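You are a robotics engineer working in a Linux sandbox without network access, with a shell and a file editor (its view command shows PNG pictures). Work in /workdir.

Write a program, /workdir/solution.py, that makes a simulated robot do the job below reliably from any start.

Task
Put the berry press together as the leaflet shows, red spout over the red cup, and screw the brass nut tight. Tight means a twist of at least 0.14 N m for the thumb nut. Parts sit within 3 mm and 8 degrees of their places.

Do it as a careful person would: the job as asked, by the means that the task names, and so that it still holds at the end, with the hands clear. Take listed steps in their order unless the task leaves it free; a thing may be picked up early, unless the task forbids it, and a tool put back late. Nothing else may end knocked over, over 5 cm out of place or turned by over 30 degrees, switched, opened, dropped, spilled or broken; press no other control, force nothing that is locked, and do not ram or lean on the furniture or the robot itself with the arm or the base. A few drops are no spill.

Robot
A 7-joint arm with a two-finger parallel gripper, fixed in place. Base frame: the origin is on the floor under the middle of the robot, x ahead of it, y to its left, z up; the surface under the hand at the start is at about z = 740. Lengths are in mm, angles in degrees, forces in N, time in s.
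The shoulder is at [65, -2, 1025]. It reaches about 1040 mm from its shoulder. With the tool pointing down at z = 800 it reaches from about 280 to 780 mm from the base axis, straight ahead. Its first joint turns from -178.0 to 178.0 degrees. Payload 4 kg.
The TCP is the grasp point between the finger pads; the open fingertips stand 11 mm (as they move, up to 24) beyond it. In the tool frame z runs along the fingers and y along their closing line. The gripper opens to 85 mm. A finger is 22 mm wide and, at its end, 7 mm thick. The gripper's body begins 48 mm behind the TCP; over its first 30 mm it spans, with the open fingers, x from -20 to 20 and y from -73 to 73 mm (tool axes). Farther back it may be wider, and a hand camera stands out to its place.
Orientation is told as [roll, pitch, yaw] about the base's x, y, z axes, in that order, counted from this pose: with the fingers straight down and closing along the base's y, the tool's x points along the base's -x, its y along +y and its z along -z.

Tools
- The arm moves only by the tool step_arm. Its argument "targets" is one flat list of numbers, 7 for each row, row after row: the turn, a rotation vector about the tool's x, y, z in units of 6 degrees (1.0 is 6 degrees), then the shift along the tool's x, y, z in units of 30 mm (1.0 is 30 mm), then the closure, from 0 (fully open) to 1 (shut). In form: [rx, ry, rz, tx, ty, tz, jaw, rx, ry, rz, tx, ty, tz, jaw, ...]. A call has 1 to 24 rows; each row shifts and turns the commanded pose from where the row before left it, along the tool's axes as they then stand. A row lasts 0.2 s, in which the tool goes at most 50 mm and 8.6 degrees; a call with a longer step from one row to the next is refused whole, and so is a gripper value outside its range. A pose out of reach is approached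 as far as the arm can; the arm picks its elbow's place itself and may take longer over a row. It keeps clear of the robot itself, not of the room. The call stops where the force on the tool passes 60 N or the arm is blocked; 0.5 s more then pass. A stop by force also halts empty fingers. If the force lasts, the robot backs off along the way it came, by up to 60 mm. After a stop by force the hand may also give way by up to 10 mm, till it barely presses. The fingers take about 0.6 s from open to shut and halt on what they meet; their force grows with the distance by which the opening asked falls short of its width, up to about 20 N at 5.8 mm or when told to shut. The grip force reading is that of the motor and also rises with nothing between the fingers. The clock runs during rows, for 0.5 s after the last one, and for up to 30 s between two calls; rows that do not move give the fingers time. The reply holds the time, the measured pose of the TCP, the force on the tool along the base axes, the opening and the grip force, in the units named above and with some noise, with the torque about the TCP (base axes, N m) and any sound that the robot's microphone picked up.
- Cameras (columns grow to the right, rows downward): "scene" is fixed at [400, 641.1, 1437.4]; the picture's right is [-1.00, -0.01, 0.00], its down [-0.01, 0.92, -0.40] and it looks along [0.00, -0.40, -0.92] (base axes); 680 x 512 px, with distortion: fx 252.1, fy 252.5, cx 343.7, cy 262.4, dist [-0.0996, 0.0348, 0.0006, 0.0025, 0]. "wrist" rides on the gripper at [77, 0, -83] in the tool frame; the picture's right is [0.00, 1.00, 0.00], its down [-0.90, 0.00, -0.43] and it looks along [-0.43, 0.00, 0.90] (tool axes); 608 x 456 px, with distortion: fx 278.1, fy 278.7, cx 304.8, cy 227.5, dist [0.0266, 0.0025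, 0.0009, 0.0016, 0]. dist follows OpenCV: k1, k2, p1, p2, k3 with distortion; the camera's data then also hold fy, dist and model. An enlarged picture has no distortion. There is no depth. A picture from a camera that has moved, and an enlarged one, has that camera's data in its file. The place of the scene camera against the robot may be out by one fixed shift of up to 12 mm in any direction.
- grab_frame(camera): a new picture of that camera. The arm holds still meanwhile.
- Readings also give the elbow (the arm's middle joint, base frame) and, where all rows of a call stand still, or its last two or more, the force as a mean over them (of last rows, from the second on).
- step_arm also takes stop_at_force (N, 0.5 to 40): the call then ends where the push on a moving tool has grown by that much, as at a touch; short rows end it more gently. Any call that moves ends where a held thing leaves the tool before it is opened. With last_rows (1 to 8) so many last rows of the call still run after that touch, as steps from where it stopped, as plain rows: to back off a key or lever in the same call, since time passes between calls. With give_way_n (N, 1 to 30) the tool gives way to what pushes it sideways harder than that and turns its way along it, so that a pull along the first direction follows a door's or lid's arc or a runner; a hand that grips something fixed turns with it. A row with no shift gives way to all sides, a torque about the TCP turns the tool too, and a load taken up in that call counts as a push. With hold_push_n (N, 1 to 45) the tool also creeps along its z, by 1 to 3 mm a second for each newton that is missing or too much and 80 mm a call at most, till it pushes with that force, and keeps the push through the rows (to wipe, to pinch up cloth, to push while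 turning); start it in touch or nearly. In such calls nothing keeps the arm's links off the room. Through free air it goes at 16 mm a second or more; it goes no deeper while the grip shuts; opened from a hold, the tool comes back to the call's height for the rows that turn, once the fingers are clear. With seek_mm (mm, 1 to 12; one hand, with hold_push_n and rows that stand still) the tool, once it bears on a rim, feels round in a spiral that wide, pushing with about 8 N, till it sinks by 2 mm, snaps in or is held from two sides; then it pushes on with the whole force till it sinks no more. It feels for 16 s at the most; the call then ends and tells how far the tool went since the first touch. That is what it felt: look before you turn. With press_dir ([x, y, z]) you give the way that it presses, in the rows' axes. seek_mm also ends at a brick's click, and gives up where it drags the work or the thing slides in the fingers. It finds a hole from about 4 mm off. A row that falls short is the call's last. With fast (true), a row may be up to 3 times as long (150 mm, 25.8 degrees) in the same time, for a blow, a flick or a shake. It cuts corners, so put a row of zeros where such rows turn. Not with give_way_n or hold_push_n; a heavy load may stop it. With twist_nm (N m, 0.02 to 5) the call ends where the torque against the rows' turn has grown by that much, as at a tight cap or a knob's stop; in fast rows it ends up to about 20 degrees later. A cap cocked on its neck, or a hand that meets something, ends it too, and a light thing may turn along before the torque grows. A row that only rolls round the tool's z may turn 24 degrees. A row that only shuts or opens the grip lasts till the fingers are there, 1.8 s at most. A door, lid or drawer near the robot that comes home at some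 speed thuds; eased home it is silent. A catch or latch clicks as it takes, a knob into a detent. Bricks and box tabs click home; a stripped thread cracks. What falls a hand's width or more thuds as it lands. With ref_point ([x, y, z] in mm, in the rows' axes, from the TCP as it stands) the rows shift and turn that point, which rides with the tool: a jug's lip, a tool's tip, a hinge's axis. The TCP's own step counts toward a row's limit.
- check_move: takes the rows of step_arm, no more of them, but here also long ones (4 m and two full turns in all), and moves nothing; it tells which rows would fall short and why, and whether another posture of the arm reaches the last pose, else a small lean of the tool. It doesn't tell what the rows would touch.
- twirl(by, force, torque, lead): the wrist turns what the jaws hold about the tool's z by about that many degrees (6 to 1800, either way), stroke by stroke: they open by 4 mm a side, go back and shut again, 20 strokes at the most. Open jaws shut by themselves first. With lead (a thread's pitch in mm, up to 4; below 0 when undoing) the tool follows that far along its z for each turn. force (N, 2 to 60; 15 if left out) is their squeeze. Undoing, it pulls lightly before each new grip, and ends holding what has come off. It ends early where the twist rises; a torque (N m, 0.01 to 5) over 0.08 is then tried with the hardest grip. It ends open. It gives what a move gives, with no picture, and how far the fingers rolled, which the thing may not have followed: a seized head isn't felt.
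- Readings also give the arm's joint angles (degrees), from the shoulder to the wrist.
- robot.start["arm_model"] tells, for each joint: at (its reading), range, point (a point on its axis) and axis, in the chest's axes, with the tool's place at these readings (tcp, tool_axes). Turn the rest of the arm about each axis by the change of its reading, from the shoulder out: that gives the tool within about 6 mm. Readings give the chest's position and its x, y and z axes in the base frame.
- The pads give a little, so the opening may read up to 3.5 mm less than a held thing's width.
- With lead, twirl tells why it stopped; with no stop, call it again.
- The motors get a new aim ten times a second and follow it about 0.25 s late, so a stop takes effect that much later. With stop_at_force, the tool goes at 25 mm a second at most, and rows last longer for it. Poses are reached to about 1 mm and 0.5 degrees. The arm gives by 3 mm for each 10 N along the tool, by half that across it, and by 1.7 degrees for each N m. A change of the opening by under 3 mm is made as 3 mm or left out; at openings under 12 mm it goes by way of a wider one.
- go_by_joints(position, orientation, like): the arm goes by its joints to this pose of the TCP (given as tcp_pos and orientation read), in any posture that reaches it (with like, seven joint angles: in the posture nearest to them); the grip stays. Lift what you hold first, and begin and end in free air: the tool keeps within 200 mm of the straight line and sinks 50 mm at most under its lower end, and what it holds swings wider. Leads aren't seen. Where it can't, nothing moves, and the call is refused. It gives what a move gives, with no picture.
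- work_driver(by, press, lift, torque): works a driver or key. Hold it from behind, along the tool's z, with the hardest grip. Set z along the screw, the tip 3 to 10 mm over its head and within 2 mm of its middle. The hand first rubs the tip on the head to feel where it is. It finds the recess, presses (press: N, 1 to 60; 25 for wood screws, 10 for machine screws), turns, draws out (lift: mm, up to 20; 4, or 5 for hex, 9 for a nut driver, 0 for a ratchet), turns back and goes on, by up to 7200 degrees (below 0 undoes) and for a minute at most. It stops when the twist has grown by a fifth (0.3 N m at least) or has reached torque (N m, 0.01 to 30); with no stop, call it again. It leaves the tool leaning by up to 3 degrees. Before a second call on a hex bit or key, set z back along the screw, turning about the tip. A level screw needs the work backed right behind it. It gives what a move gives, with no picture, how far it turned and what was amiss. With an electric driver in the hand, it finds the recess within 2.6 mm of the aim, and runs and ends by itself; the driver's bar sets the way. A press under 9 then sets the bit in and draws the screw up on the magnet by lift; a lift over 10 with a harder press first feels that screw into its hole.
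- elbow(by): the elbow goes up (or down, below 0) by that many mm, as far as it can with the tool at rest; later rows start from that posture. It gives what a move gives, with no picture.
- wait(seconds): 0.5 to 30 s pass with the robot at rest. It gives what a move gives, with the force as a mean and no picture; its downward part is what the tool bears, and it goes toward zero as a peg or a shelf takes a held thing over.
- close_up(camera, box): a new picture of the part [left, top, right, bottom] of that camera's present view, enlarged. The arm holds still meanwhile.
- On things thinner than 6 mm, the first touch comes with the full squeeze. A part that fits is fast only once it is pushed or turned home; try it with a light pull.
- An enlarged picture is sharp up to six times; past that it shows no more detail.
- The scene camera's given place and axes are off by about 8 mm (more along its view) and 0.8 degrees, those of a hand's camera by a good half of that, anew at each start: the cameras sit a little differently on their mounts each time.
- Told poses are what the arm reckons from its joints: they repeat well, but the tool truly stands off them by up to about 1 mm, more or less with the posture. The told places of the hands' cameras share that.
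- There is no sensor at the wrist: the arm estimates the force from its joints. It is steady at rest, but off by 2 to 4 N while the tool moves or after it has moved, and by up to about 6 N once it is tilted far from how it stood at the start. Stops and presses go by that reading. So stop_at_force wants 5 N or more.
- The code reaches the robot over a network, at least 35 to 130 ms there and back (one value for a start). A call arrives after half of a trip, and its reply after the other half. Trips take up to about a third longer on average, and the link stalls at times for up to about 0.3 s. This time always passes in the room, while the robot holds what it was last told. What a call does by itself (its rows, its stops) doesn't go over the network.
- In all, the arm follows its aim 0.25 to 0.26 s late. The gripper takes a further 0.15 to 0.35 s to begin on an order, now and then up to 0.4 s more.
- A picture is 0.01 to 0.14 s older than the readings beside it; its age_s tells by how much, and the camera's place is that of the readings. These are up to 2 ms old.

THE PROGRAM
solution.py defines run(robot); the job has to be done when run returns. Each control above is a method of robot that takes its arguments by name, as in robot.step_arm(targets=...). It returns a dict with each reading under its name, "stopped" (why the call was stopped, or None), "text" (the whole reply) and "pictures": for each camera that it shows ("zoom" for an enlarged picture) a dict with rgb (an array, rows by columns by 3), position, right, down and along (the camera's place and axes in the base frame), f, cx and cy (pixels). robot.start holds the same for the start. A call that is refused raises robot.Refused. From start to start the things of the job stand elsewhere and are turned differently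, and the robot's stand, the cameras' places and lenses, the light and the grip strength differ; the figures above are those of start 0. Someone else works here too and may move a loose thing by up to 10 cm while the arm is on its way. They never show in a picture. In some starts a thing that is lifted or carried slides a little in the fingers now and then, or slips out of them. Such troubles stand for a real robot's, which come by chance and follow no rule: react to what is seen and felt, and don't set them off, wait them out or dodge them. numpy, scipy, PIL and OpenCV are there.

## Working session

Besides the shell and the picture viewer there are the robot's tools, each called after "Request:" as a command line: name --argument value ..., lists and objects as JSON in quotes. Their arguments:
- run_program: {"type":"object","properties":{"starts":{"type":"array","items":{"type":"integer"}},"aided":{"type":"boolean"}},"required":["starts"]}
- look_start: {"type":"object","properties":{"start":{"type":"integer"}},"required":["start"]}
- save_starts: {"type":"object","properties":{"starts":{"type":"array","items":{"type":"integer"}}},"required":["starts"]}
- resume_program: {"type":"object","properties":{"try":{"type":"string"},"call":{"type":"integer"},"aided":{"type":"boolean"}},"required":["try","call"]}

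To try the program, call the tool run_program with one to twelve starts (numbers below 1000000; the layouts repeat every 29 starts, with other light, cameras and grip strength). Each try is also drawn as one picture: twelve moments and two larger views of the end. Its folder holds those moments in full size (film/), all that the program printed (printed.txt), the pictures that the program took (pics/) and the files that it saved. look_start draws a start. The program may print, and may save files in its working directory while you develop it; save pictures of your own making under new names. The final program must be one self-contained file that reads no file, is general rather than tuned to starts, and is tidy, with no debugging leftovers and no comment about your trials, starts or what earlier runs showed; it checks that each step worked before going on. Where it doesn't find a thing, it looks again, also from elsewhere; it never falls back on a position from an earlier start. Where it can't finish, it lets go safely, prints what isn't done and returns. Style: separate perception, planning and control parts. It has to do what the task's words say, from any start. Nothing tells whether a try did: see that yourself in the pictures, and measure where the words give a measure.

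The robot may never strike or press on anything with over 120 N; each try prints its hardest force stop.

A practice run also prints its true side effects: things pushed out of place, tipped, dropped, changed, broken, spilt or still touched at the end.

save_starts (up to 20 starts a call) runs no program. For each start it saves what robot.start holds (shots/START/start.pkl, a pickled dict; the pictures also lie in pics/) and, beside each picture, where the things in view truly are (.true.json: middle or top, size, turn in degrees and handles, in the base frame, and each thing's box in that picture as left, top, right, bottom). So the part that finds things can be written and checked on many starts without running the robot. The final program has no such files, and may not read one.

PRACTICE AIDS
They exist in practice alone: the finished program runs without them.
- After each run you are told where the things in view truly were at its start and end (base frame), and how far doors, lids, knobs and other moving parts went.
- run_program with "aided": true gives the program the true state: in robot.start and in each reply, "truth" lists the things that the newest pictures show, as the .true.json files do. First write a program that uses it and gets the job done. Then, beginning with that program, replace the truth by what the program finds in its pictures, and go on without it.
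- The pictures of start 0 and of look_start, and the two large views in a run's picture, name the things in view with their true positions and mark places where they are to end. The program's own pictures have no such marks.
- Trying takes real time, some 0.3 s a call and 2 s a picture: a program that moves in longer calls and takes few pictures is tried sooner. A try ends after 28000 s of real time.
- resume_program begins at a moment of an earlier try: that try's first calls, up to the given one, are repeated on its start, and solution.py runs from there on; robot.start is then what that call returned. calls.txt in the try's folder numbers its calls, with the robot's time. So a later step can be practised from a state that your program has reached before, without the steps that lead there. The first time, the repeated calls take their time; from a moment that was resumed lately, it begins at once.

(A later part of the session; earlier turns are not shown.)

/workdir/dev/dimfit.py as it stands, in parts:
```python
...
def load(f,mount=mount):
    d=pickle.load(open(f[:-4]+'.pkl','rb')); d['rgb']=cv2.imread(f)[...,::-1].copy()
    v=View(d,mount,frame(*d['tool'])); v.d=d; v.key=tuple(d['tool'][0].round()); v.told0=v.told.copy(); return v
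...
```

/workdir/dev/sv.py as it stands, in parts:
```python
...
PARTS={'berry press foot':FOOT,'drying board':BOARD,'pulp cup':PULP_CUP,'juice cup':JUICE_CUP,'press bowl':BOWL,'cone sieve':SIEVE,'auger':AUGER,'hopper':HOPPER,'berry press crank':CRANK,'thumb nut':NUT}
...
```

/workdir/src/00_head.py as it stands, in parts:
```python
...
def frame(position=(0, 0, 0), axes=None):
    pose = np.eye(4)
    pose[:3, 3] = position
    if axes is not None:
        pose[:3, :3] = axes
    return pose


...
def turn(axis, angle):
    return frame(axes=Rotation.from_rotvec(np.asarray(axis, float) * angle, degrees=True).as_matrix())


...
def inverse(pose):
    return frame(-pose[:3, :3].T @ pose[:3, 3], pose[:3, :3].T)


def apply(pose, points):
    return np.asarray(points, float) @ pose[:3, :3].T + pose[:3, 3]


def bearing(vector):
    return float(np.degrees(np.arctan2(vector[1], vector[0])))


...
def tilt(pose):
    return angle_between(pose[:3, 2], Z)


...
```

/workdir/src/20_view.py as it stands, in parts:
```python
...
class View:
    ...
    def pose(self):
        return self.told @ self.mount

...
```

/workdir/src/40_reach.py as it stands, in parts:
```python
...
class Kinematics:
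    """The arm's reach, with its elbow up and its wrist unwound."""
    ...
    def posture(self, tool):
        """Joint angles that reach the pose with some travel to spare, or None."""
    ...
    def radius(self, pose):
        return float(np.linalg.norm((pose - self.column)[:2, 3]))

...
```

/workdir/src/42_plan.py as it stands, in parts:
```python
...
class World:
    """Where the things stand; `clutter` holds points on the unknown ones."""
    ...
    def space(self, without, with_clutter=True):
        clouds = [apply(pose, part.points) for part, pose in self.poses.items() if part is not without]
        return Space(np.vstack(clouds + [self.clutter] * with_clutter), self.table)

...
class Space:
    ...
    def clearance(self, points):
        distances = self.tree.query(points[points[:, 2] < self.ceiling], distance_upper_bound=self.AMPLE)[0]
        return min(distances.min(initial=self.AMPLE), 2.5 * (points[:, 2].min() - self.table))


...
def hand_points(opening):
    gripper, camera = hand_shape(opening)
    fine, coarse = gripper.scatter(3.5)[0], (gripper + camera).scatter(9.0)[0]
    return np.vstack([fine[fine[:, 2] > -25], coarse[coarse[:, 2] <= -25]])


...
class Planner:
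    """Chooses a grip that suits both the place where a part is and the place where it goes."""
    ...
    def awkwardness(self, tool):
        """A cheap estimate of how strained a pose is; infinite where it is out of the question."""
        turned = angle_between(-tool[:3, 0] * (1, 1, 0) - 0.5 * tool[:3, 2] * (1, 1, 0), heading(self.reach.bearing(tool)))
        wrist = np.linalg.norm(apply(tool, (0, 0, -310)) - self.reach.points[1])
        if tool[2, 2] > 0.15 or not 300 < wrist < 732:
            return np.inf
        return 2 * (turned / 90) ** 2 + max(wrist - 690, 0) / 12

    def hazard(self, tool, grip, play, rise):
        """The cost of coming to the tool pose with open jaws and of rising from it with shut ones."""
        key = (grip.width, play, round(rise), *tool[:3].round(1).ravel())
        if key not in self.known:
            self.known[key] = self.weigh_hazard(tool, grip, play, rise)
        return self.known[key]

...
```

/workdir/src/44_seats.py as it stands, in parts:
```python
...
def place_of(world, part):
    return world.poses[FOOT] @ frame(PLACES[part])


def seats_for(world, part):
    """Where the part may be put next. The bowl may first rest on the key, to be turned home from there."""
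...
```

```bash
cd /workdir && cat src/40*.py src/42*.py src/44*.py src/60*.py; echo ------; cat dev/sv.py dev/p1.py dev/c5.py dev/e7.py dev/a.py
```

```text
# ======================================================================================
# Planning
# ======================================================================================

def hand(facing, lean=0.0, side=0.0):
    """A downward tool with its camera towards the bearing `facing`, leaning back from there by `lean`."""
    return turn(Z, facing + 180) @ frame(axes=TOOL_DOWN) @ turn(X, side) @ turn(Y, lean)


def at_height(pose, z):
    return shift(z=z - pose[2, 3]) @ pose


class Kinematics:
    """The arm's reach, with its elbow up and its wrist unwound."""

    MARGINS = np.array([15, 8, 0, 14, 40, 6, 20])

    def __init__(self, start):
        model = start["arm_model"]
        chest = frame(start["chest position"], np.array(start["chest axes"], float).T)
        self.rest = np.array(model["at"], float)
        self.limits = np.array(model["range"], float)
        self.points = apply(chest, model["point"])
        self.axes = unit(np.array(model["axis"], float) @ chest[:3, :3].T)
        self.tool = tool_pose(start)
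        self.column = frame(self.points[0] * (1, 1, 0))

    def forward(self, joints):
        """The tool's pose, and a point on and the direction of each joint's axis."""
        spins = Rotation.from_rotvec(self.axes * np.radians(joints - self.rest)[:, None]).as_matrix()
        pose, points, axes = np.eye(4), [], []
        for point, axis, spin in zip(self.points, self.axes, spins):
            points.append(apply(pose, point))
            axes.append(pose[:3, :3] @ axis)
            pose = pose @ frame(point - spin @ point, spin)
        return pose @ self.tool, np.array(points), np.array(axes)

    def posture(self, tool):
        """Joint angles that reach the pose with some travel to spare, or None."""
        joints = np.array([self.bearing(tool @ shift(z=-300)), 30, 0, 70, 0, 60, 0], float)
        spin = Rotation.from_matrix((inverse(self.forward(joints)[0]) @ tool)[:3, :3]).as_quat()
        joints[6] = -wrap(2 * np.degrees(np.arctan2(spin[2], spin[3])))
        low, high = self.limits[:, 0] + self.MARGINS, self.limits[:, 1] - self.MARGINS
        for _ in range(30):
            pose, points, axes = self.forward(joints)
            error = np.r_[(tool - pose)[:3, 3], 300 * Rotation.from_matrix((tool @ inverse(pose))[:3, :3]).as_rotvec()]
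            if np.linalg.norm(error) < 0.5:
                return joints
            slopes = np.vstack([np.cross(axes, pose[:3, 3] - points).T, 300 * axes.T])
            slopes[:, 2] *= 0.1
            step = slopes.T @ np.linalg.solve(slopes @ slopes.T + 50 * np.eye(6), error)
            joints = np.clip(joints + np.degrees(step) * min(1, 0.5 / np.abs(step).max()), low, high)
        return None

    def bearing(self, pose):
        return bearing((pose - self.column)[:3, 3])

    def radius(self, pose):
        return float(np.linalg.norm((pose - self.column)[:2, 3]))

    def polar(self, angle, radius, z):
        return self.column @ turn(Z, angle) @ shift(radius, 0, z)

    def overhead(self, pose, z):
        """The pose at the height z, drawn in towards the arm's column as far as reach demands."""
        for pull in range(0, 300, 25):
            raised = frame(-pull * heading(self.bearing(pose))) @ at_height(pose, z)
            if self.posture(raised) is not None:
                return raised
        return None

    def sweep(self, start, goal):
        """Poses that lead round the arm's column to the goal without winding up the wrist."""
        def describe(pose):
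            spin = untwist(inverse(hand(self.bearing(pose), 25)) @ pose)[3:]
            return np.r_[self.bearing(pose), self.radius(pose), pose[2, 3], spin]
        count = 2 + int(max(separation(start, goal)[0] / 40, np.linalg.norm((describe(goal) - describe(start))[3:]) / 7))
        return [self.polar(*way[:3]) @ hand(0, 25) @ turn(way[3:], 1)
                for way in np.linspace(describe(start), describe(goal), count)[1:]]


TRAVEL_HEIGHT = 320.0
BACK_OFF = 70.0


class World:
    """Where the things stand; `clutter` holds points on the unknown ones."""

    def __init__(self):
        self.table = 740.0
        self.poses, self.clutter, self.vacated = {}, np.zeros((0, 3)), []

    def meshes(self, without=None):
        return [part.mesh.at(pose) for part, pose in self.poses.items() if part is not without]

    def space(self, without, with_clutter=True):
        clouds = [apply(pose, part.points) for part, pose in self.poses.items() if part is not without]
        return Space(np.vstack(clouds + [self.clutter] * with_clutter), self.table)

    def over_rod(self, pose):
        return np.linalg.norm((pose - self.poses[FOOT])[:2, 3]) < 12


class Space:
    """Measures how far points are from the table and from a cloud of obstacles."""

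    AMPLE = 14.0

    def __init__(self, cloud, table):
        self.tree, self.table, self.ceiling = cKDTree(cloud), table, cloud[:, 2].max() + self.AMPLE

    def clearance(self, points):
        distances = self.tree.query(points[points[:, 2] < self.ceiling], distance_upper_bound=self.AMPLE)[0]
        return min(distances.min(initial=self.AMPLE), 2.5 * (points[:, 2].min() - self.table))


@cache
def hand_points(opening):
    gripper, camera = hand_shape(opening)
    fine, coarse = gripper.scatter(3.5)[0], (gripper + camera).scatter(9.0)[0]
    return np.vstack([fine[fine[:, 2] > -25], coarse[coarse[:, 2] <= -25]])


@dataclass(eq=False)
class Grip:
    """The tool's pose in the part's frame, the width it holds, and how far the jaws open on each side."""
    tool: np.ndarray
    width: float
    play: float
    cost: float
    yaws: range


def grips(points, width, depth, leans, plays=(10,), side=0, yaws=range(0, 360, 15)):
    """Grips whose fingertips go `depth` past a point; the first lean and play are preferred."""
    return [Grip(frame(point) @ hand(0, lean, -side * np.sign(point[1])) @ shift(z=depth - fingertip_reach(width)),
                 width, play, abs(lean - leans[0]) / 10 + (plays[0] - play) / 2, yaws)
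            for point in points for lean in leans for play in plays]


CUP_GRIPS = grips([(0, 0, 46)], 55.5, 10, (20, 5, 35, 50, 70, 90), (10, 5))
GRIPS = {
    PULP_CUP: CUP_GRIPS,
    JUICE_CUP: CUP_GRIPS,
    BOWL: grips([(0, 44.8, 56), (0, -44.8, 56)], 4, 8, (40, 30, 50, 60)),
    SIEVE: grips([(0, 40.6, 59.5), (0, -40.6, 59.5)], 4, 8, (40, 30, 50, 60), (9,)),
    AUGER: grips([(0, 0, 80)], 22, 9, (25, 10, 40, 55, 70, 82, 95, -20, -45), (12, 6)),
    HOPPER: grips([(0, 55, 30.6), (0, -55, 30.6)], 4, 17, (0, 15, -15, 30), (9,), side=37),
    CRANK: grips([(0, 0, 10)], 26, 6, (0, 10, 20, -10, -20), (10, 5), yaws=range(0, 360, 180))
    + grips([(0, 0, 12)], 26, 3.5, (0, 10, 20, -10, -20), (10, 5), yaws=range(90, 360, 180)),
    NUT: grips([(0, 0, 11.5)], 29, 6, (8, 0, 18, 30, 45, 60, -15, -30, -45), (10, 5)),
}


@dataclass(eq=False)
class Seat:
    """A place to put a part; `entry` is how far above it the way down begins."""
    pose: np.ndarray
    entry: float
    cost: float = 0.0


@dataclass(eq=False)
class Plan:
    """A way to move a part: `held` is its pose in the tool's frame, `drop` its height at release."""
    cost: float
    grip: Grip
    held: np.ndarray
    seat: Seat
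    drop: float


class Planner:
    """Chooses a grip that suits both the place where a part is and the place where it goes."""

    def __init__(self, reach, world, part, with_clutter):
        self.reach, self.world, self.part = reach, world, part
        self.space = world.space(part, with_clutter)
        self.own_space = Space(part.points, -np.inf)
        self.known = {}

    def awkwardness(self, tool):
        """A cheap estimate of how strained a pose is; infinite where it is out of the question."""
        turned = angle_between(-tool[:3, 0] * (1, 1, 0) - 0.5 * tool[:3, 2] * (1, 1, 0), heading(self.reach.bearing(tool)))
        wrist = np.linalg.norm(apply(tool, (0, 0, -310)) - self.reach.points[1])
        if tool[2, 2] > 0.15 or not 300 < wrist < 732:
            return np.inf
        return 2 * (turned / 90) ** 2 + max(wrist - 690, 0) / 12

    def hazard(self, tool, grip, play, rise):
        """The cost of coming to the tool pose with open jaws and of rising from it with shut ones."""
        key = (grip.width, play, round(rise), *tool[:3].round(1).ravel())
            self.known[key] = self.weigh_hazard(tool, grip, play, rise)

    def weigh_hazard(self, tool, grip, play, rise):
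        opened, shut = hand_points(grip.width + 2 * play), hand_points(grip.width)
        gap = min(self.space.clearance(apply(tool, points)) for points in (opened, shut))
        back = tool @ shift(z=-BACK_OFF)
        if gap < 3 or any(self.reach.posture(pose) is None for pose in (tool, back, shift(z=rise + 8) @ tool)):
            return np.inf
        above = self.reach.overhead(back, self.world.table + TRAVEL_HEIGHT)
        if above is None:
            return np.inf
        way_in = [between(tool, back, share) for share in (0.2, 0.4, 0.7, 1)] + [between(back, above, k / 6) for k in range(1, 6)]
        gap = min([gap] + [self.space.clearance(apply(pose, opened)) for pose in way_in]
                  + [self.space.clearance(apply(shift(z=z) @ tool, shut)) for z in np.arange(12, rise, 20)])
        return np.inf if gap < 3 else max(11 - gap, 0) ** 2 / 8

    def options(self, pose, seats):
        """Every grip with every seat, the least awkward first."""
        found = []
        for grip in GRIPS[self.part]:
            holds = {yaw: turn(Z, yaw) @ grip.tool for yaw in grip.yaws}
            holds = {yaw: tool for yaw, tool in holds.items()
                     if self.own_space.clearance(apply(tool, hand_points(grip.width + 2 * grip.play))) > 2}
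            takes = {yaw: self.awkwardness(pose @ tool) for yaw, tool in holds.items()}
            for seat in seats:
                puts = {yaw: self.awkwardness(seat.pose @ tool) for yaw, tool in holds.items()}
                free = self.part.is_round and tilt(seat.pose) < 1
                for take, put in itertools.product(holds, holds) if free else zip(holds, holds):
                    found.append((grip.cost + seat.cost + takes[take] + puts[put], grip, take, put, seat))
        return sorted((option for option in found if option[0] < np.inf), key=lambda option: option[0])

    def transfer(self, pose, seats, failed=()):
        """The best plan from the pose to one of the seats, unlike the `failed` holds; None if there is none."""
        best = None
        for cost, grip, take, put, seat in self.options(pose, seats):
            if best and cost >= best.cost:
                break
            held = inverse(turn(Z, take) @ grip.tool)
            cost += sum(4 for other in failed if separation(pose @ inverse(held), other)[1] < 25)
            cost += self.hazard(pose @ inverse(held), grip, grip.play, 50)
            seat = Seat(seat.pose @ turn(Z, put - take), seat.entry, seat.cost)
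            for drop in (0, 4, 8, 14):
                if cost + drop / 3 < (best.cost if best else np.inf):
                    total = cost + drop / 3 + self.hazard(shift(z=drop) @ seat.pose @ inverse(held), grip, 6, seat.entry - drop)
                    if total < (best.cost if best else np.inf):
                        best = Plan(total, grip, held, seat, drop)
        return best


PLACES = {PULP_CUP: (-RING_X, 0, 16), JUICE_CUP: (RING_X, 0, 16), BOWL: (0, 0, 84), SIEVE: (0, 0, 100),
          AUGER: (0, 0, 104), HOPPER: (0, 0, 161), CRANK: (0, 0, 198), NUT: (0, 0, 222)}
KEY_HEIGHT = 6.0


def place_of(world, part):
    return world.poses[FOOT] @ frame(PLACES[part])


def seats_for(world, part):
    """Where the part may be put next. The bowl may first rest on the key, to be turned home from there."""
    place = place_of(world, part)
    if part in CUPS:
        return [Seat(place, 20)]
    entry = 10 if world.over_rod(world.poses[part]) else ROD_TOP + 10 - PLACES[part][2]
    if part is BOWL:
        return [Seat(place, entry)] + [Seat(place @ shift(z=KEY_HEIGHT) @ turn(Z, yaw), entry - KEY_HEIGHT, 6 + abs(yaw) / 15)
                                       for yaw in (-135, -90, -45, 45, 90, 135)]
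    if part is CRANK:
        square = wrap(bearing((inverse(place) @ world.poses[AUGER])[:3, 0]), 90)
        return [Seat(place @ turn(Z, square + yaw), entry, abs(wrap(square + yaw)) / 60) for yaw in range(0, 360, 90)]
    return [Seat(place, entry)]


# ======================================================================================
# Control
# ======================================================================================

class Mishap(Exception):
    """A step went wrong in a way that another attempt may mend."""


class Arm:
    """Moves the tool and the jaws, keeping track of the commanded pose `aim`."""

    def __init__(self, robot):
        self.robot, self.reading = robot, robot.start
        self.reach = Kinematics(robot.start)
        self.aim = self.tool
        self.closure = 0.0

    @property
    def tool(self):
        return tool_pose(self.reading)

    @property
    def opening(self):
        return self.reading["grip_width"]

    def rows(self, poses, pace):
        """The rows that lead through the poses, `pace` mm at a time, each with the pose it ends at."""
        steps, last = [], self.aim
        for pose in poses:
            distance, angle = separation(last, pose)
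            count = int(max(distance / pace, angle / 8.4)) + 1
            legs = [between(last, pose, k / count) for k in range(count + 1)]
            for a, b in zip(legs, legs[1:]):
                step = untwist(inverse(a) @ b)
                steps.append((np.r_[step[3:] / 6, step[:3] / 30, self.closure].tolist(), b))
            last = pose
        return steps

    def follow(self, poses, pace=45.0, **options):
        """Goes through the poses; tells whether it came to the last one without a stop."""
        steps = self.rows(poses, pace)
        for first in range(0, len(steps), 24):
            rows, ends = zip(*steps[first:first + 24])
            self.reading = self.robot.step_arm(targets=sum(rows, []), **options)
            if self.reading["stopped"] or "out of reach" in self.reading["text"]:
                self.aim = self.tool
                return False
            self.aim = ends[-1]
        return True

    def unwind(self, goal):
        """Goes by the joints, through free air, into the plain posture at the goal."""
        like = self.reach.posture(goal)
        angles = Rotation.from_matrix(goal[:3, :3] @ TOOL_DOWN).as_euler("xyz", degrees=True)
        self.reading = self.robot.go_by_joints(position=goal[:3, 3].tolist(), orientation=angles.tolist(), like=like.tolist())
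        self.aim = self.tool
------
import glob,json,pickle,time,sys
for f in sorted(glob.glob('/workdir/src/[0-5]*.py')): exec(open(f).read())
CAM=frame((76.8,0,-82.5),Rotation.from_matrix(np.array([[0,1,0],[-.9028,0,-.43],[-.43,0,.9028]]).T).as_matrix())
def pic(f):
    d=json.load(open(f[:-4]+'.json')); d['rgb']=cv2.imread(f)[...,::-1].copy(); return d
def survey(s,run='017',n=9):
    mount=np.eye(4); vs=[]
    for f in sorted(glob.glob(f'/workdir/runs/{run}_start{s}/pics/*_wrist.png'))[1:n+1]:
        v=View(pic(f),mount); v.tool=v.told@inverse(CAM); v.screens=[hand_shape(85)[0].at(v.tool)]; vs.append(v)
    return vs,mount,json.load(open(f'/workdir/runs/{run}_start{s}/truth.json'))
SHAPES={'berry press foot':foot_shape(),'pulp cup':cup_shape(CREAM),'juice cup':cup_shape(RED),'press bowl':bowl_shape(),'cone sieve':sieve_shape(),'auger':auger_shape(),'hopper':hopper_shape(),'berry press crank':crank_shape(),'thumb nut':nut_shape()}
def true_pose(t):
    return shift(t['centre'][0],t['centre'][1],t['foot_top_z'][0])@turn(Z,t['yaw'])@shift({'berry press crank':-42,'press bowl':2,'auger':-1}.get(t['name'],0))
STARTS=[0,1,2,3,4,5,6,7,8,9,11,12]
def overlay(v,items,k=1.5):
    im=cv2.resize(v.rgb[...,::-1],None,fx=k,fy=k,interpolation=cv2.INTER_CUBIC)
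    for mesh,pose in items:
        p,w=visible_edges(mesh,pose,v,600)
        for u in ((v.project(apply(pose,p))+0.5)*k-0.5).round().astype(int): im[u[1]:u[1]+1,u[0]:u[0]+1]=(255,0,255)
    return im
PARTS={'berry press foot':FOOT,'drying board':BOARD,'pulp cup':PULP_CUP,'juice cup':JUICE_CUP,'press bowl':BOWL,'cone sieve':SIEVE,'auger':AUGER,'hopper':HOPPER,'berry press crank':CRANK,'thumb nut':NUT}
MOUNTS=pickle.load(open('/workdir/dev/mounts.pkl','rb'))
exec(open('/workdir/dev/sv.py').read())
for s in map(int,sys.argv[1:]):
    W,C=pickle.load(open(f'/workdir/dev/world{s}.pkl','rb')); K=Kinematics(pickle.load(open(f'/workdir/shots/{s}/start.pkl','rb')))
    w=World(); w.poses={p:W[p.name] for p in PARTS.values()}; L=apply(inverse(w.poses[FOOT]),C); w.clutter=C[(np.abs(L[:,0])>160)|(np.abs(L[:,1])>90)]; o=[]; t0=time.time()
    for p in PLACES:
        t=time.time(); pl=Planner(K,w,p,True).transfer(w.poses[p],seats_for(w,p))
        if pl is None: o.append(f'{p.name[:5]} NONE({time.time()-t:.0f}s)'); w.poses[p]=place_of(w,p); continue
        f=lambda T:f"{wrap(bearing(-T[:3,0])-K.bearing(T)):.0f}/{180-tilt(T):.0f}"
        o.append(f"{p.name[:5]} c{pl.cost:.0f} {f(w.poses[p]@inverse(pl.held))}>{f(pl.seat.pose@inverse(pl.held))}"+(f" d{pl.drop}" if pl.drop else '')+(f" S{pl.seat.cost:.0f}" if pl.seat.cost>.7 else '')+(' n' if pl.grip.play<7 else ''))
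        w.poses[p]=pl.seat.pose if p is not BOWL else place_of(w,p)
    print(s,round(time.time()-t0),' | '.join(o),flush=True)
exec(open('/workdir/dev/sv.py').read())
for s in map(int,sys.argv[1:]):
    vs,mount,T=survey(s); mount[:]=MOUNTS[s]; t=time.time()
    c=np.array(T['berry press foot']['centre']); c[2]=740; c[:2]-=unit(c[:2])*80
    V=Volume(vs,c,520); W={p.name:detect(p,V,vs) for p in PARTS.values()}; t1=time.time()-t
    P=carve(vs,[p.mesh.at(W[p.name][0].pose) for p in PARTS.values()],c,520)
    print(s,round(t1),round(time.time()-t),len(P),[f'{w[0].quality:.2f}' for w in W.values()],[round(wrap(bearing(W[PARTS[n].name][0].pose[:3,0])-T[n]['yaw'])) for n in ('berry press foot','drying board') if n in T])
    pickle.dump(({k:f[0].pose for k,f in W.items()},P),open(f'/workdir/dev/world{s}.pkl','wb'))
    im=np.zeros((174,174),np.uint8); ij=((P[:,:2]-c[:2]+520)/6).round().astype(int); np.maximum.at(im,(173-ij[:,1],ij[:,0]),(P[:,2]-740).clip(0,255).astype(np.uint8))
    col=cv2.applyColorMap(im,cv2.COLORMAP_JET); col[im==0]=255; col=cv2.resize(col,(435,435),interpolation=0)
    for p in PARTS.values():
        q=((apply(W[p.name][0].pose,p.points)[:,:2]-c[:2]+523)/2.4).astype(int).clip(0,434); col[434-q[:,1],q[:,0]]=(90,90,90)
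    cv2.putText(col,str(s),(5,430),0,.6,(0,0,0)); cv2.imwrite(f'/workdir/view/m{s:02d}.png',col)


import json
def run(robot):
    a=Arm(robot); K=a.reach; truth={t['name']:t for t in robot.start['truth']}
    b=K.bearing(frame(truth['berry press foot']['centre']))
    def snap():
        r=robot.grab_frame(camera='wrist'); truth.update({t['name']:t for t in r['truth']})
    a.follow([at_height(a.aim,max(1090,a.aim[2,3]))])
    a.unwind(K.polar(K.bearing(a.tool),480,1090)@hand(0,25)); snap(); out=[round(a.reading['time'])]
    for db,r,f,l in [(30,640,45,15),(18,600,-75,35),(0,620,0,15),(-18,560,75,35),(-30,560,-45,15),(-35,380,25,35),(0,380,0,35),(35,420,-25,35)]:
        G=K.polar(b+db,r,1070)@hand(f,l); ok=a.follow(K.sweep(a.aim,G)); snap()
        q=K.posture(G); out.append((ok,round(separation(a.tool,G)[0],1),None if q is None else int(np.abs(q-a.reading['joint angles']).max())))
    print(out)
    json.dump(truth,open('truth.json','w'))
import json,glob,sys,pickle
for s in map(int,sys.argv[1:]):
    d={}
    for c in ('wrist','scene'):
        for t in json.load(open(f'shots/{s}/pics/000_{c}.true.json'))['things']: d[t['name']]=t
    st=pickle.load(open(f'shots/{s}/start.pkl','rb'))
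    print('start',s,st['tcp_pos'],st['orientation'],st['joint angles'], 'cam',st['pictures']['scene']['position'],st['pictures']['scene']['f'],st['pictures']['wrist']['f'])
    o=[]
    for n,t in d.items():
        if 'size' not in t: o.append(str(t)); continue
        o.append(f"{n.replace('berry press ','')}{[int(x) for x in t['centre']]}y{int(t['yaw'])}"+(f" TILT{t['tilt']} {t['size']}" if t['tilt'] else '')+(f" z0={t['foot_top_z'][0]}" if t['foot_top_z'][0]!=740 else ''))
    print('   ',' '.join(o).replace(', ',','))
```

View /workdir/start0/pics/000_scene.png

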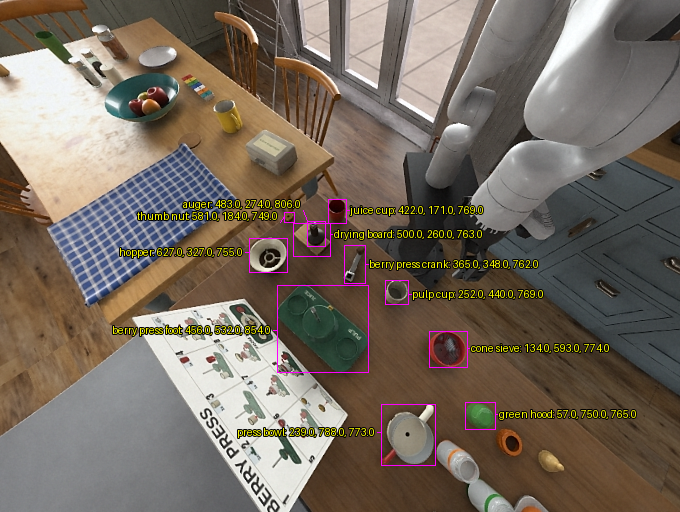

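```bash
cd /workdir && python dev/a.py 0 1 2 3 4 5 6 7 8 9 10 11 12 13 14 | cut -c1-620; cat dev/lib1.py | head -120; cat dev/e4.py dev/e6.py
```

```text
start 0 [176.9, 424.8, 1005.4] [0.0, 0.0, -0.1] [70.5, 20.3, -5.5, 89.4, 2.0, 70.5, 103.6] cam [ 400.   641.1 1437.4] 252.1 278.1
    foot[456,532,854]y-40 pulp cup[252,440,769]y-169 juice cup[422,171,769]y-15 press bowl[239,788,773]y43 cone sieve[134,593,774]y-71 auger[483,274,806]y-42 z0=752.0 hopper[627,327,755]y-90 crank[365,348,762]y-113 thumb nut[581,184,749]y152 green hood[57,750,765]y-45 drying board[500,260,763]y-42
start 1 [295.9, 379.0, 1067.5] [0.1, 0.0, 0.0] [57.7, 18.7, -0.3, 79.7, 0.1, 81.5, 122.0] cam [  62.7  644.  1280.4] 319.1 278.1
    foot[477,535,854]y-44 pulp cup[232,539,769]y-141 juice cup[380,417,769]y91 press bowl[278,785,773]y53 cone sieve[167,621,774]y80 auger[480,163,794]y48 hopper[655,371,755]y-143 crank[313,484,762]y61 thumb nut[584,300,749]y130 drying board[520,220,763]y-19
start 2 [459.5, -13.0, 1061.7] [0.0, 0.0, 0.0] [125.4, -44.8, 79.1, 90.8, 44.2, 97.1, 136.2] cam [  53.8  637.6 1439.7] 267.7 278.1
    foot[399,472,854]y-47 pulp cup[306,378,769]y-9 juice cup[405,145,769]y-123 press bowl[216,647,773]y135 cone sieve[102,519,774]y-33 auger[375,291,794]y-170 hopper[573,337,755]y-118 crank[206,365,762]y-36 thumb nut[624,224,749]y54 {'name': 'egg box lid','centre': [630.0,-106.0,814.0],'moves': 'turns','axis': [0.82,-0.57,0.0],'pivot': [598.0,-150.0,791.0],'now': -0.0,'shut_open': [0.0,150.0],'box': [243,162,284,196]} egg box[629,-106,773]y145 z0=755.0 drying board[479,192,763]y-45
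start 3 [459.4, 25.5, 1060.1] [0.0, 0.0, 0.0] [-44.9, 43.0, -95.2, 87.8, 43.0, 95.1, 132.6] cam [  57.   491.6 1438.4] 252.1 278.1
    foot[476,496,854]y-51 pulp cup[133,539,769]y93 juice cup[470,152,769]y-120 press bowl[219,724,773]y54 cone sieve[63,633,774]y44 auger[359,258,794]y-124 hopper[655,338,755]y118 crank[256,436,762]y-112 thumb nut[569,166,754]y-45 TILT90 [29.0,29.0,19.0] {'name': 'egg box lid','centre': [665.0,-70.0,814.0],'moves': 'turns','axis': [0.82,-0.57,0.0],'pivot': [634.0,-115.0,791.0],'now': -0.0,'shut_open': [0.0,150.0],'box': [296,141,332,176]} egg box[665,-71,773]y145 z0=755.0 drying board[515,228,763]y-45
start 4 [344.4, 304.5, 1056.8] [0.0, 0.0, 0.0] [46.6, 15.0, -0.3, 86.9, 0.1, 78.1, 133.1] cam [  59.4 -484.9 1444.3] 292.8 278.1
    foot[746,202,854]y-85 pulp cup[538,359,769]y171 juice cup[575,81,769]y68 press bowl[744,470,773]y-118 cone sieve[548,473,774]y-107 auger[497,-34,794]y140 hopper[745,-36,755]y-149 crank[603,181,762]y-28 thumb nut[534,-114,753]y-109 TILT41 [29.0,29.0,19.0] z0=733.0
start 5 [136.2, 438.5, 1039.2] [0.0, 0.0, -0.1] [80.4, 19.3, 0.7, 84.2, -0.3, 76.5, 100.2] cam [ 393.8  503.5 1436.7] 273.2 278.1
    foot[341,600,854]y-47 pulp cup[255,504,769]y-27 juice cup[418,239,769]y107 press bowl[153,774,773]y-22 cone sieve[124,553,774]y-46 auger[209,414,794]y-56 hopper[581,452,755]y-54 crank[324,375,762]y-135 thumb nut[485,366,761]y84 z0=752.0
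start 6 [351.0, 296.4, 1103.8] [0.1, 0.0, -0.1] [44.4, 14.0, -1.2, 79.6, 0.2, 86.4, 134.3] cam [ 223.9  642.1 1437.9] 287.3 278.1
    foot[504,438,854]y-56 pulp cup[388,617,769]y55 juice cup[431,301,769]y63 press bowl[293,762,773]y-145 cone sieve[188,560,774]y61 auger[413,245,772]y-132 TILT67 [61.0,58.0,108.0] z0=716.0 hopper[666,287,755]y148 crank[297,407,762]y44 thumb nut[530,141,752]y57 TILT23 [29.0,29.0,19.0] z0=735.0 drying board[516,206,763]y-75
start 7 [361.3, 282.9, 1035.8] [0.0, -0.1, 0.0] [37.0, 15.5, -7.9, 90.3, 2.2, 74.2, 134.8] cam [ 396.8  643.4 1436.8] 371.8 278.1
    foot[435,513,854]y-45 pulp cup[163,643,769]y-15 juice cup[359,376,769]y134 press bowl[260,745,773]y154 cone sieve[111,503,774]y102 auger[450,168,794]y146 hopper[586,326,755]y-147 crank[262,475,762]y173 thumb nut[609,206,749]y-83 drying board[499,210,763]y-40
start 8 [363.7, 245.2, 1078.4] [0.0, 0.0, 0.0] [25.0, 11.8, -17.2, 87.8, 3.5, 80.9, 137.5] cam [ 397.8  499.3 1435.6] 325.8 278.1
    foot[489,529,854]y-46 pulp cup[228,595,769]y-37 juice cup[341,389,769]y-130 press bowl[289,704,773]y-28 cone sieve[294,512,774]y51 auger[595,150,763]y92 TILT109 [61.0,58.0,108.0] z0=709.0 hopper[651,344,755]y-3 crank[430,346,762]y86 thumb nut[503,157,749]y-177 drying board[529,273,763]y-49
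start 9 [267.4, 374.3, 1027.9] [0.1, 0.0, 0.0] [59.2, 17.5, -2.3, 88.9, 0.7, 73.5, 118.5] cam [ 390.4  641.4 1440.1] 348.8 278.1
    foot[314,489,854]y131 pulp cup[174,435,769]y-174 juice cup[284,319,769]y11 press bowl[162,670,773]y39 cone sieve[-9,670,774]y136 auger[358,243,806]y-45 z0=752.0 hopper[482,355,755]y127 crank[80,485,762]y49 thumb nut[462,227,749]y80 drying board[373,228,763]y-45 leaflet[457,679,873]y-46
start 10 [223.5, 402.1, 1033.6] [0.0, 0.0, 0.0] [65.7, 18.1, -2.8, 87.0, 0.9, 74.9, 111.4] cam [ 218.7  644.  1436.4] 365.9 278.1
    foot[405,451,854]y-38 pulp cup[144,379,769]y-36 juice cup[207,443,769]y-39 press bowl[159,633,773]y5 cone sieve[63,471,774]y175 auger[317,173,794]y72 hopper[566,284,755]y-18 crank[323,335,762]y-19 thumb nut[378,231,749]y-147 leaflet[522,600,873]y-45 drying board[444,157,763]y-45
start 11 [104.9, 361.3, 1094.4] [0.0, 0.0, 0.0] [80.0, 7.2, -3.2, 89.8, 0.4, 83.0, 96.9] cam [ 394.1  495.2 1436.8] 264.6 278.1
    foot[448,603,854]y-43 pulp cup[447,385,769]y-24 juice cup[286,402,769]y145 press bowl[222,729,773]y-40 cone sieve[217,553,774]y12 auger[474,219,794]y-109 hopper[613,393,755]y150 crank[340,482,762]y111 thumb nut[361,315,749]y22
start 12 [-20.5, 459.2, 1031.8] [0.0, 0.0, 0.0] [95.1, 22.7, -7.1, 80.7, 2.8, 76.7, 77.7] cam [ 218.   646.8 1435.9] 318.3 278.1
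    foot[327,601,854]y-50 pulp cup[173,561,769]y68 juice cup[321,377,769]y-11 press bowl[186,822,773]y-125 cone sieve[91,633,774]y25 auger[392,215,794]y129 hopper[506,379,755]y-11 crank[251,439,762]y65 thumb nut[222,502,749]y-125 green hood[-14,820,765]y-45
start 13 [240.1, 392.5, 1010.6] [0.0, 0.0, 0.0] [64.1, 18.7, -1.5, 90.5, 0.5, 70.8, 114.3] cam [  59.9  653.7 1438.1] 264.1 278.1
    foot[307,565,854]y-47 pulp cup[178,523,769]y60 juice cup[166,404,769]y121 press bowl[109,801,773]y-138 cone sieve[87,590,774]y139 auger[336,246,794]y121 hopper[499,386,755]y-24 crank[-18,551,762]y-58 thumb nut[554,294,749]y132 drying board[394,291,763]y-20 leaflet[499,686,873]y-48
start 14 [8.7, 458.8, 1038.1] [-0.1, -0.1, 0.1] [94.9, 21.7, -2.1, 80.8, 0.9, 77.5, 83.1] cam [ 218.2  499.1 1435.6] 354.9 278.1
    foot[363,503,854]y-49 pulp cup[159,516,769]y-35 juice cup[304,321,769]y-148 press bowl[188,703,773]y-130 cone sieve[33,544,774]y-115 auger[332,208,794]y170 hopper[541,316,755]y57 crank[232,428,762]y-84 thumb nut[442,271,749]y-100 green hood[21,714,765]y-45 orange feeding bottle[110,795,799]y-45 orange screw ring[-46,774,750]y-45
import pickle
def hand(az,lean=0,side=0):
    return turn(Z,az+180)@frame(axes=TOOL_DOWN)@turn(X,side)@turn(Y,lean)
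def tool_of(r): return frame(r['tcp_pos'],Rotation.from_euler('xyz',r['orientation'],degrees=True).as_matrix()@TOOL_DOWN)
MOUNT=twist(np.array([1.29,-.46,-8.89,-.17,.01,-.08]))
class A:
    def __init__(s,robot,jaw=0.):
        s.r=robot; s.last=robot.start; s.jaw=jaw; s.n=0
    @property
    def T(s): return tool_of(s.last)
    def say(s,tag):
        l=s.last; print(tag,l["tcp_pos"],'F',l['ft_force'],'M',l['wrist_torque'],'w',l['grip_width'],l['gripper_force'],np.round(l['joint angles']).astype(int).tolist(),[x for x in l['text'].split('\n') if x.split(':')[0] not in ('time','tcp_pos','orientation','ft_force','wrist_torque','grip_width','gripper_force','joint angles','elbow','chest position','chest axes','mean force') and not x.startswith('joints allow')])
    def move(s,T,step=40,tr=7,tag=None,**k):
        T0=s.T; d,a=separation(T0,T); n=max(1,int(np.ceil(max(d/step,a/tr))))
        P=[between(T0,T,i/n) for i in range(n+1)]; rows=[]
        for p,q in zip(P,P[1:]):
            u=untwist(inverse(p)@q); rows.append(list(u[3:]/6)+list(u[:3]/30)+[s.jaw])
        for i in range(0,n,24):
            s.last=s.r.step_arm(targets=[float(x) for r in rows[i:i+24] for x in r],**k)
            if s.last['stopped']: break
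        if tag or s.last['stopped'] or separation(s.T,T)[0]>2: s.say(f'{tag} err {(s.T-T)[:3,3].round(1)} {separation(s.T,T)[1]:.2f}')
        if 'out of reach' in s.last['text']: raise SystemExit
    def grip(s,w):
        s.jaw=float(np.clip(1-w/85,0,1)); s.last=s.r.step_arm(targets=[0.]*6+[s.jaw]); s.say(f'grip {w}')
    def snap(s,tag,pts=None,cam='wrist'):
        box=None
        if pts is not None:
            C=s.T@frame((77,0,-83),np.array([[0,1,0],[-.9028,0,-.43],[-.43,0,.9028]]).T)@MOUNT
            l=apply(inverse(C),pts); u=l[:,:2]/l[:,2:]*278+[304.8,227.5]
            lo=np.maximum(u.min(0)-10,0); hi=np.minimum(u.max(0)+10,[608,456]); c=(lo+hi)/2; h=max((hi-lo)[1]/2,(hi-lo)[0]*3/8,38)
            c=np.clip(c,[h*4/3,h],[608-h*4/3,456-h]); box=[int(c[0]-h*4/3),int(c[1]-h),int(c[0]+h*4/3),int(c[1]+h)]
        r=s.r.grab_frame(camera=cam) if box is None else s.r.close_up(camera=cam,box=box)
        p=list(r['pictures'].values())[0]; T=s.T
        d=dict(p); d['tool']=(T[:3,3],T[:3,:3]); d['truth']=r.get('truth'); d['width']=s.last['grip_width']
        cv2.imwrite(f'x{s.n:03d}_{tag}.png',p['rgb'][...,::-1]); del d['rgb']
        pickle.dump(d,open(f'x{s.n:03d}_{tag}.pkl','wb')); s.n+=1
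        return View(p,MOUNT,T,[hand_shape(s.last['grip_width']+1)[0].at(T)])
    def inhand(s,tag,mesh,held,sym=True):
        pose=s.T@held; v=s.snap(tag,apply(pose,mesh.faces.reshape(-1,3)))
        f=fit_pose(mesh,pose,[v],frame(s.T[:3,3],pose[:3,:3]),(2,2,2,3,3,0 if sym else 3))
        im=v.rgb[...,::-1].copy(); p,w=visible_edges(mesh,f.pose,v,500)
        for u in v.project(apply(f.pose,p)).round().astype(int): im[u[1],u[0]]=(255,0,0)
        cv2.imwrite(f'o{s.n-1:03d}_{tag}.png',im)
        print('inhand',tag,round(f.score,2),untwist(inverse(pose)@f.pose).round(1),'at',f.pose[:3,3].round(1),'tilt',round(tilt(f.pose),1))
        return inverse(s.T)@f.pose
def up(T,z): T=T.copy(); T[2,3]=z; return T
FOOT=shift(456.6,532.1,739)@turn(Z,-39.6)
def pick(a,T,op,w):
    if a.T[2,3]<1040: a.move(up(a.T,1040))
    a.move(up(T,1040)); a.grip(op); a.move(shift(z=40)@T); a.move(T,step=10,tag='at',stop_at_force=10); a.grip(0)
    a.move(shift(z=60)@T,step=15,tag='lift')
def thread_on(a,name,mesh,held,seat,sym=True,entry=0,spare=0):
    held=a.inhand(name,mesh,held,sym)
    over=up(seat,739+ROD_TOP+12-entry)
    a.move(up(a.T,(over@inverse(held))[2,3]+15)); a.move(shift(z=15)@over@inverse(held)); a.move(over@inverse(held),tag='over')
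    held=a.inhand(name,mesh,held,sym)
    for i in range(2): a.move(shift(z=-6)@over@inverse(held),tag='fine')
    a.move(shift(z=-30)@over@inverse(held),step=3,tag='in',stop_at_force=8)
    a.move(shift(z=-6)@seat@inverse(held),step=6,tag='down',stop_at_force=8)
    print('part z',(a.T@held)[:3,3].round(1)-[0,0,739])
    a.inhand(name,mesh,held,sym)
def grasp(h,phi,lean,w,r=0,side=0,depth=0):
    return turn(Z,phi)@shift(0,r,h)@hand(0,lean,side)@shift(z=depth-fingertip_reach(w))
def locate(a,name,mesh,az,z0=0,yawfree=False,off=(0,0)):
    if a.T[2,3]<1040: a.move(up(a.T,1040))
    t={'centre':KNOWN[name]}
    C=shift(t['centre'][0],t['centre'][1],739+z0+30); T=C@hand(az,30)@shift(z=-150)@shift(x=-5)
    a.move(up(T,1040)); a.move(T)
    r=a.r.grab_frame(camera='wrist'); t=[t for t in r['truth'] if t['name']==name][0]
    P=shift(t['centre'][0],t['centre'][1],739+z0)@turn(Z,t['yaw'])@shift(*off)
    v=a.snap(name.split()[-1],apply(P,mesh.faces.reshape(-1,3)))
    f=fit_pose(mesh,P,[v],P,(2,2,1,0,0,2 if yawfree else 0)); print('locate',name,round(f.score,2),untwist(f.pose).round(1),t['centre'])
    return f.pose
def pick2(a,T,op,back=40):
    a.grip(op); a.move(shift(z=back)@T); a.move(T,step=10,tag='at',stop_at_force=10); a.grip(0)
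    a.move(shift(z=60)@T,step=15,tag='lift')
def settle(a,T):
    for i in range(6):
        a.move(T)
        if np.linalg.norm((a.T-T)[:2,3])<0.45: break
    print('settled',i,(a.T-T)[:3,3].round(1))
def lower(a,name,mesh,held,seat,top,sym=True,f=8):
    held=a.inhand(name,mesh,held,sym)
    over=up(seat,739+top+10)
    a.move(up(a.T,(over@inverse(held))[2,3]+25)); a.move(shift(z=25)@over@inverse(held)); a.move(over@inverse(held))
    held=a.inhand(name,mesh,held,sym)
    settle(a,shift(z=-6)@over@inverse(held))
    a.move(shift(z=-6)@seat@inverse(held),step=4,tag='down',stop_at_force=f)
    print('part z',(a.T@held)[:3,3].round(1)-[0,0,739])
    return a.inhand(name,mesh,held,sym)
KNOWN={'cone sieve':(150,550),'auger':(483,274),'hopper':(627,327),'berry press crank':(365,348),'thumb nut':(581,184)}
def run(robot):
    a=A(robot,0.75); AX=frame(FOOT[:3,3])
    P=locate(a,'cone sieve',sieve_shape(),80); P=frame(P[:3,3])@turn(Z,80); G=shift(5,-40.5,68-15)@hand(0,40)@shift(z=-fingertip_reach(4))
    a.grip(26); a.move(shift(z=40)@P@G); a.snap('pre'); print([t['centre'] for t in a.r.grab_frame(camera='wrist')['truth'] if t['name']=='cone sieve'])
    a.move(P@G,step=10)
    P=locate(a,'cone sieve',sieve_shape(),80); P=frame(P[:3,3])@turn(Z,80)
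    pick2(a,P@G,26)
    lower(a,'sieve',sieve_shape(),inverse(G),AX@shift(z=100)@turn(Z,53),228)
    a.grip(20); a.move(a.T@shift(z=-40),step=10,tag='away')
    P=locate(a,'auger',auger_shape(),40,12,True); G=grasp(72,90,25,22)
    pick2(a,P@G,50)
    lower(a,'auger',auger_shape(),inverse(G),FOOT@shift(z=103),228,False)
    a.grip(40); a.move(a.T@shift(z=-50),step=10,tag='away')
    P=locate(a,'hopper',hopper_shape(),30); P=frame(P[:3,3])@turn(Z,30+90)
    G=shift(0,55,30.6)@hand(0,0,-37)@shift(z=17-fingertip_reach(3))
    a.move(shift(z=80)@P@G)
    a.grip(20); a.move(P@G@shift(z=-35)); a.move(P@G,step=8,tag='at',stop_at_force=8); a.grip(0); a.move(shift(z=60)@a.T,step=15,tag='lift')
    lower(a,'hopper',hopper_shape(),inverse(G),AX@shift(z=162)@turn(Z,53+90),228)
    a.snap('sc',cam='scene')
    a.grip(18); a.move(a.T@shift(z=-50),step=10,tag='away')
    a.move(up(a.T,1040)); a.move(AX@shift(z=250)@hand(53,25)@shift(z=-60)); a.snap('top',apply(AX,circle(60,200)))
def arc(a,poses,jaws,**k):
    P=[a.T]+poses; rows=[]
    for p,q,j in zip(P,P[1:],jaws):
        u=untwist(inverse(p)@q); rows+=list(u[3:]/6)+list(u[:3]/30)+[j]
    a.last=a.r.step_arm(targets=[float(x) for x in rows],**k)


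def run(robot):
    a=A(robot,0.5); a.last=robot.wait(seconds=0.5); a.say('begin')
    z=214.5
    T=lambda phi,z,l=12: shift(456.6,532.2,740+z+11.5)@hand(53+phi,l)@shift(z=4-fingertip_reach(29))
    for tq in (0.3,0.4,0.5,0.7):
        a.move(T(15,z)); a.last=robot.twirl(by=30,force=15,torque=tq,lead=1.25); print(tq,a.last['fingers rolled'],a.last['strokes'],a.last['stopped'],[(t['centre'][2],t['yaw']) for t in robot.grab_frame(camera='wrist')['truth'] if t['name'] in('thumb nut','berry press crank','berry press foot')])
    a.move(T(0,z+60)); a.last=robot.wait(seconds=2)
    C=a.T
    def go(G,n):
        nonlocal C
        P=[between(C,G,i/n) for i in range(n+1)]; rows=[]
        for p,q in zip(P,P[1:]):
            u=untwist(inverse(p)@q); rows+=list(u[3:]/6)+list(u[:3]/30)+[.5]
        a.last=robot.step_arm(targets=[float(x) for x in rows]); C=G; e=(a.T-G)[:3,3].round(1); r=round(separation(a.T,G)[1],2)
        a.last=robot.wait(seconds=1); print(n,e,r,'later',(a.T-G)[:3,3].round(1),round(separation(a.T,G)[1],2),round(a.last['joint angles'][2]))
    for i in range(8): go(T(45*(-1)**i,z+60),13)
    for i in range(8): go(shift(3*(i%2),0,0)@T(0,z+60),8 if i==0 else 1)
    for i in range(6): go(shift(-150*(i%2),-200*(i%2),0)@T(0,z+60),8)
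```

```bash
cd /workdir && cat > dev/p2.py <<'EOF'
exec(open('/workdir/dev/sv.py').read())
s=int(sys.argv[1]); name=sys.argv[2]
W,C=pickle.load(open(f'/workdir/dev/world{s}.pkl','rb')); K=Kinematics(pickle.load(open(f'/workdir/shots/{s}/start.pkl','rb')))
w=World(); w.poses={p:W[p.name] for p in PARTS.values()}; L=apply(inverse(w.poses[FOOT]),C); w.clutter=C[(np.abs(L[:,0])>160)|(np.abs(L[:,1])>90)]
for p in PLACES:
    if p.name==name: break
    w.poses[p]=place_of(w,p)
pl=Planner(K,w,p,True); seat=seats_for(w,p)[0]; print(K.radius(seat.pose), w.poses[FOOT][2,3],w.poses[p][:3,3],K.limits.tolist())
for g in GRIPS[p][:int(sys.argv[3]):2]:
    o=[]
    for yaw in range(-90,91,30):
        T=frame(seat.pose[:3,3])@turn(Z,K.bearing(seat.pose)+yaw)@g.tool
        T2=frame(w.poses[p][:3,3])@turn(Z,K.bearing(w.poses[p])+yaw)@g.tool
        o.append(f"{yaw}: a{pl.awkwardness(T):.0f} g{pl.space.clearance(apply(T,hand_points(g.width+12))):.0f} {'IK' if K.posture(T) is not None else '--'} h{pl.hazard(T,g,6,seat.entry):.0f}/{pl.hazard(T2,g,g.play,50):.0f}")
    print(round(180-tilt(g.tool)),' | '.join(o))
EOF
python dev/p2.py 11 nut 8; python dev/p2.py 1 sieve 8
```

```text
718.0993608919387 739.6480769864924 [361.92809457 314.81239452 737.72695424] [[-175.0, 175.0], [-126.0, 126.0], [-175.0, 175.0], [2.0, 145.0], [-175.0, 175.0], [-117.0, 117.0], [-175.0, 175.0]]
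8 -90: ainf g14 -- hinf/5 | -60: ainf g14 -- hinf/5 | -30: a9 g14 -- hinf/5 | 0: a11 g14 IK hinf/5 | 30: a9 g14 -- hinf/5 | 60: ainf g14 -- hinf/5 | 90: ainf g14 -- hinf/5
0 -90: ainf g14 -- hinf/1 | -60: ainf g14 -- hinf/1 | -30: ainf g14 -- hinf/1 | 0: ainf g14 -- hinf/1 | 30: ainf g14 -- hinf/1 | 60: ainf g14 -- hinf/1 | 90: ainf g14 -- hinf/1
18 -90: ainf g14 -- hinf/inf | -60: a6 g14 IK hinf/inf | -30: a6 g14 IK h0/inf | 0: a8 g14 IK h0/inf | 30: a6 g14 IK h0/inf | 60: a6 g14 IK hinf/inf | 90: ainf g14 -- hinf/inf
30 -90: ainf g13 -- hinf/inf | -60: a4 g12 IK h0/inf | -30: a6 g13 IK h0/inf | 0: a8 g13 IK h0/inf | 30: a6 g13 IK h0/inf | 60: a4 g13 IK h0/inf | 90: ainf g13 -- hinf/inf
679.8299015662051 740.2064612286308 [167.04938293 622.0156349  738.07549042] [[-175.0, 175.0], [-126.0, 126.0], [-175.0, 175.0], [2.0, 145.0], [-175.0, 175.0], [-117.0, 117.0], [-175.0, 175.0]]
40 -90: ainf g2 -- hinf/0 | -60: a3 g3 IK hinf/0 | -30: a5 g3 IK hinf/0 | 0: a8 g3 -- hinf/inf | 30: a6 g3 IK hinf/0 | 60: a4 g3 IK hinf/0 | 90: a2 g3 IK hinf/0
50 -90: ainf g3 -- hinf/inf | -60: a3 g3 IK hinf/0 | -30: a5 g3 IK hinf/0 | 0: a8 g3 IK hinf/0 | 30: a6 g3 IK hinf/inf | 60: a4 g3 IK hinf/0 | 90: a2 g3 IK hinf/0
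40 -90: a2 g3 IK hinf/0 | -60: a4 g3 IK hinf/0 | -30: a6 g3 IK hinf/0 | 0: a8 g3 -- hinf/inf | 30: a5 g3 IK hinf/0 | 60: a3 g3 IK hinf/0 | 90: ainf g3 -- hinf/0
50 -90: a2 g3 IK hinf/0 | -60: a4 g3 IK hinf/0 | -30: a6 g3 IK hinf/inf | 0: a8 g3 IK hinf/0 | 30: a5 g3 IK hinf/0 | 60: a3 g3 IK hinf/0 | 90: ainf g3 -- hinf/inf
```

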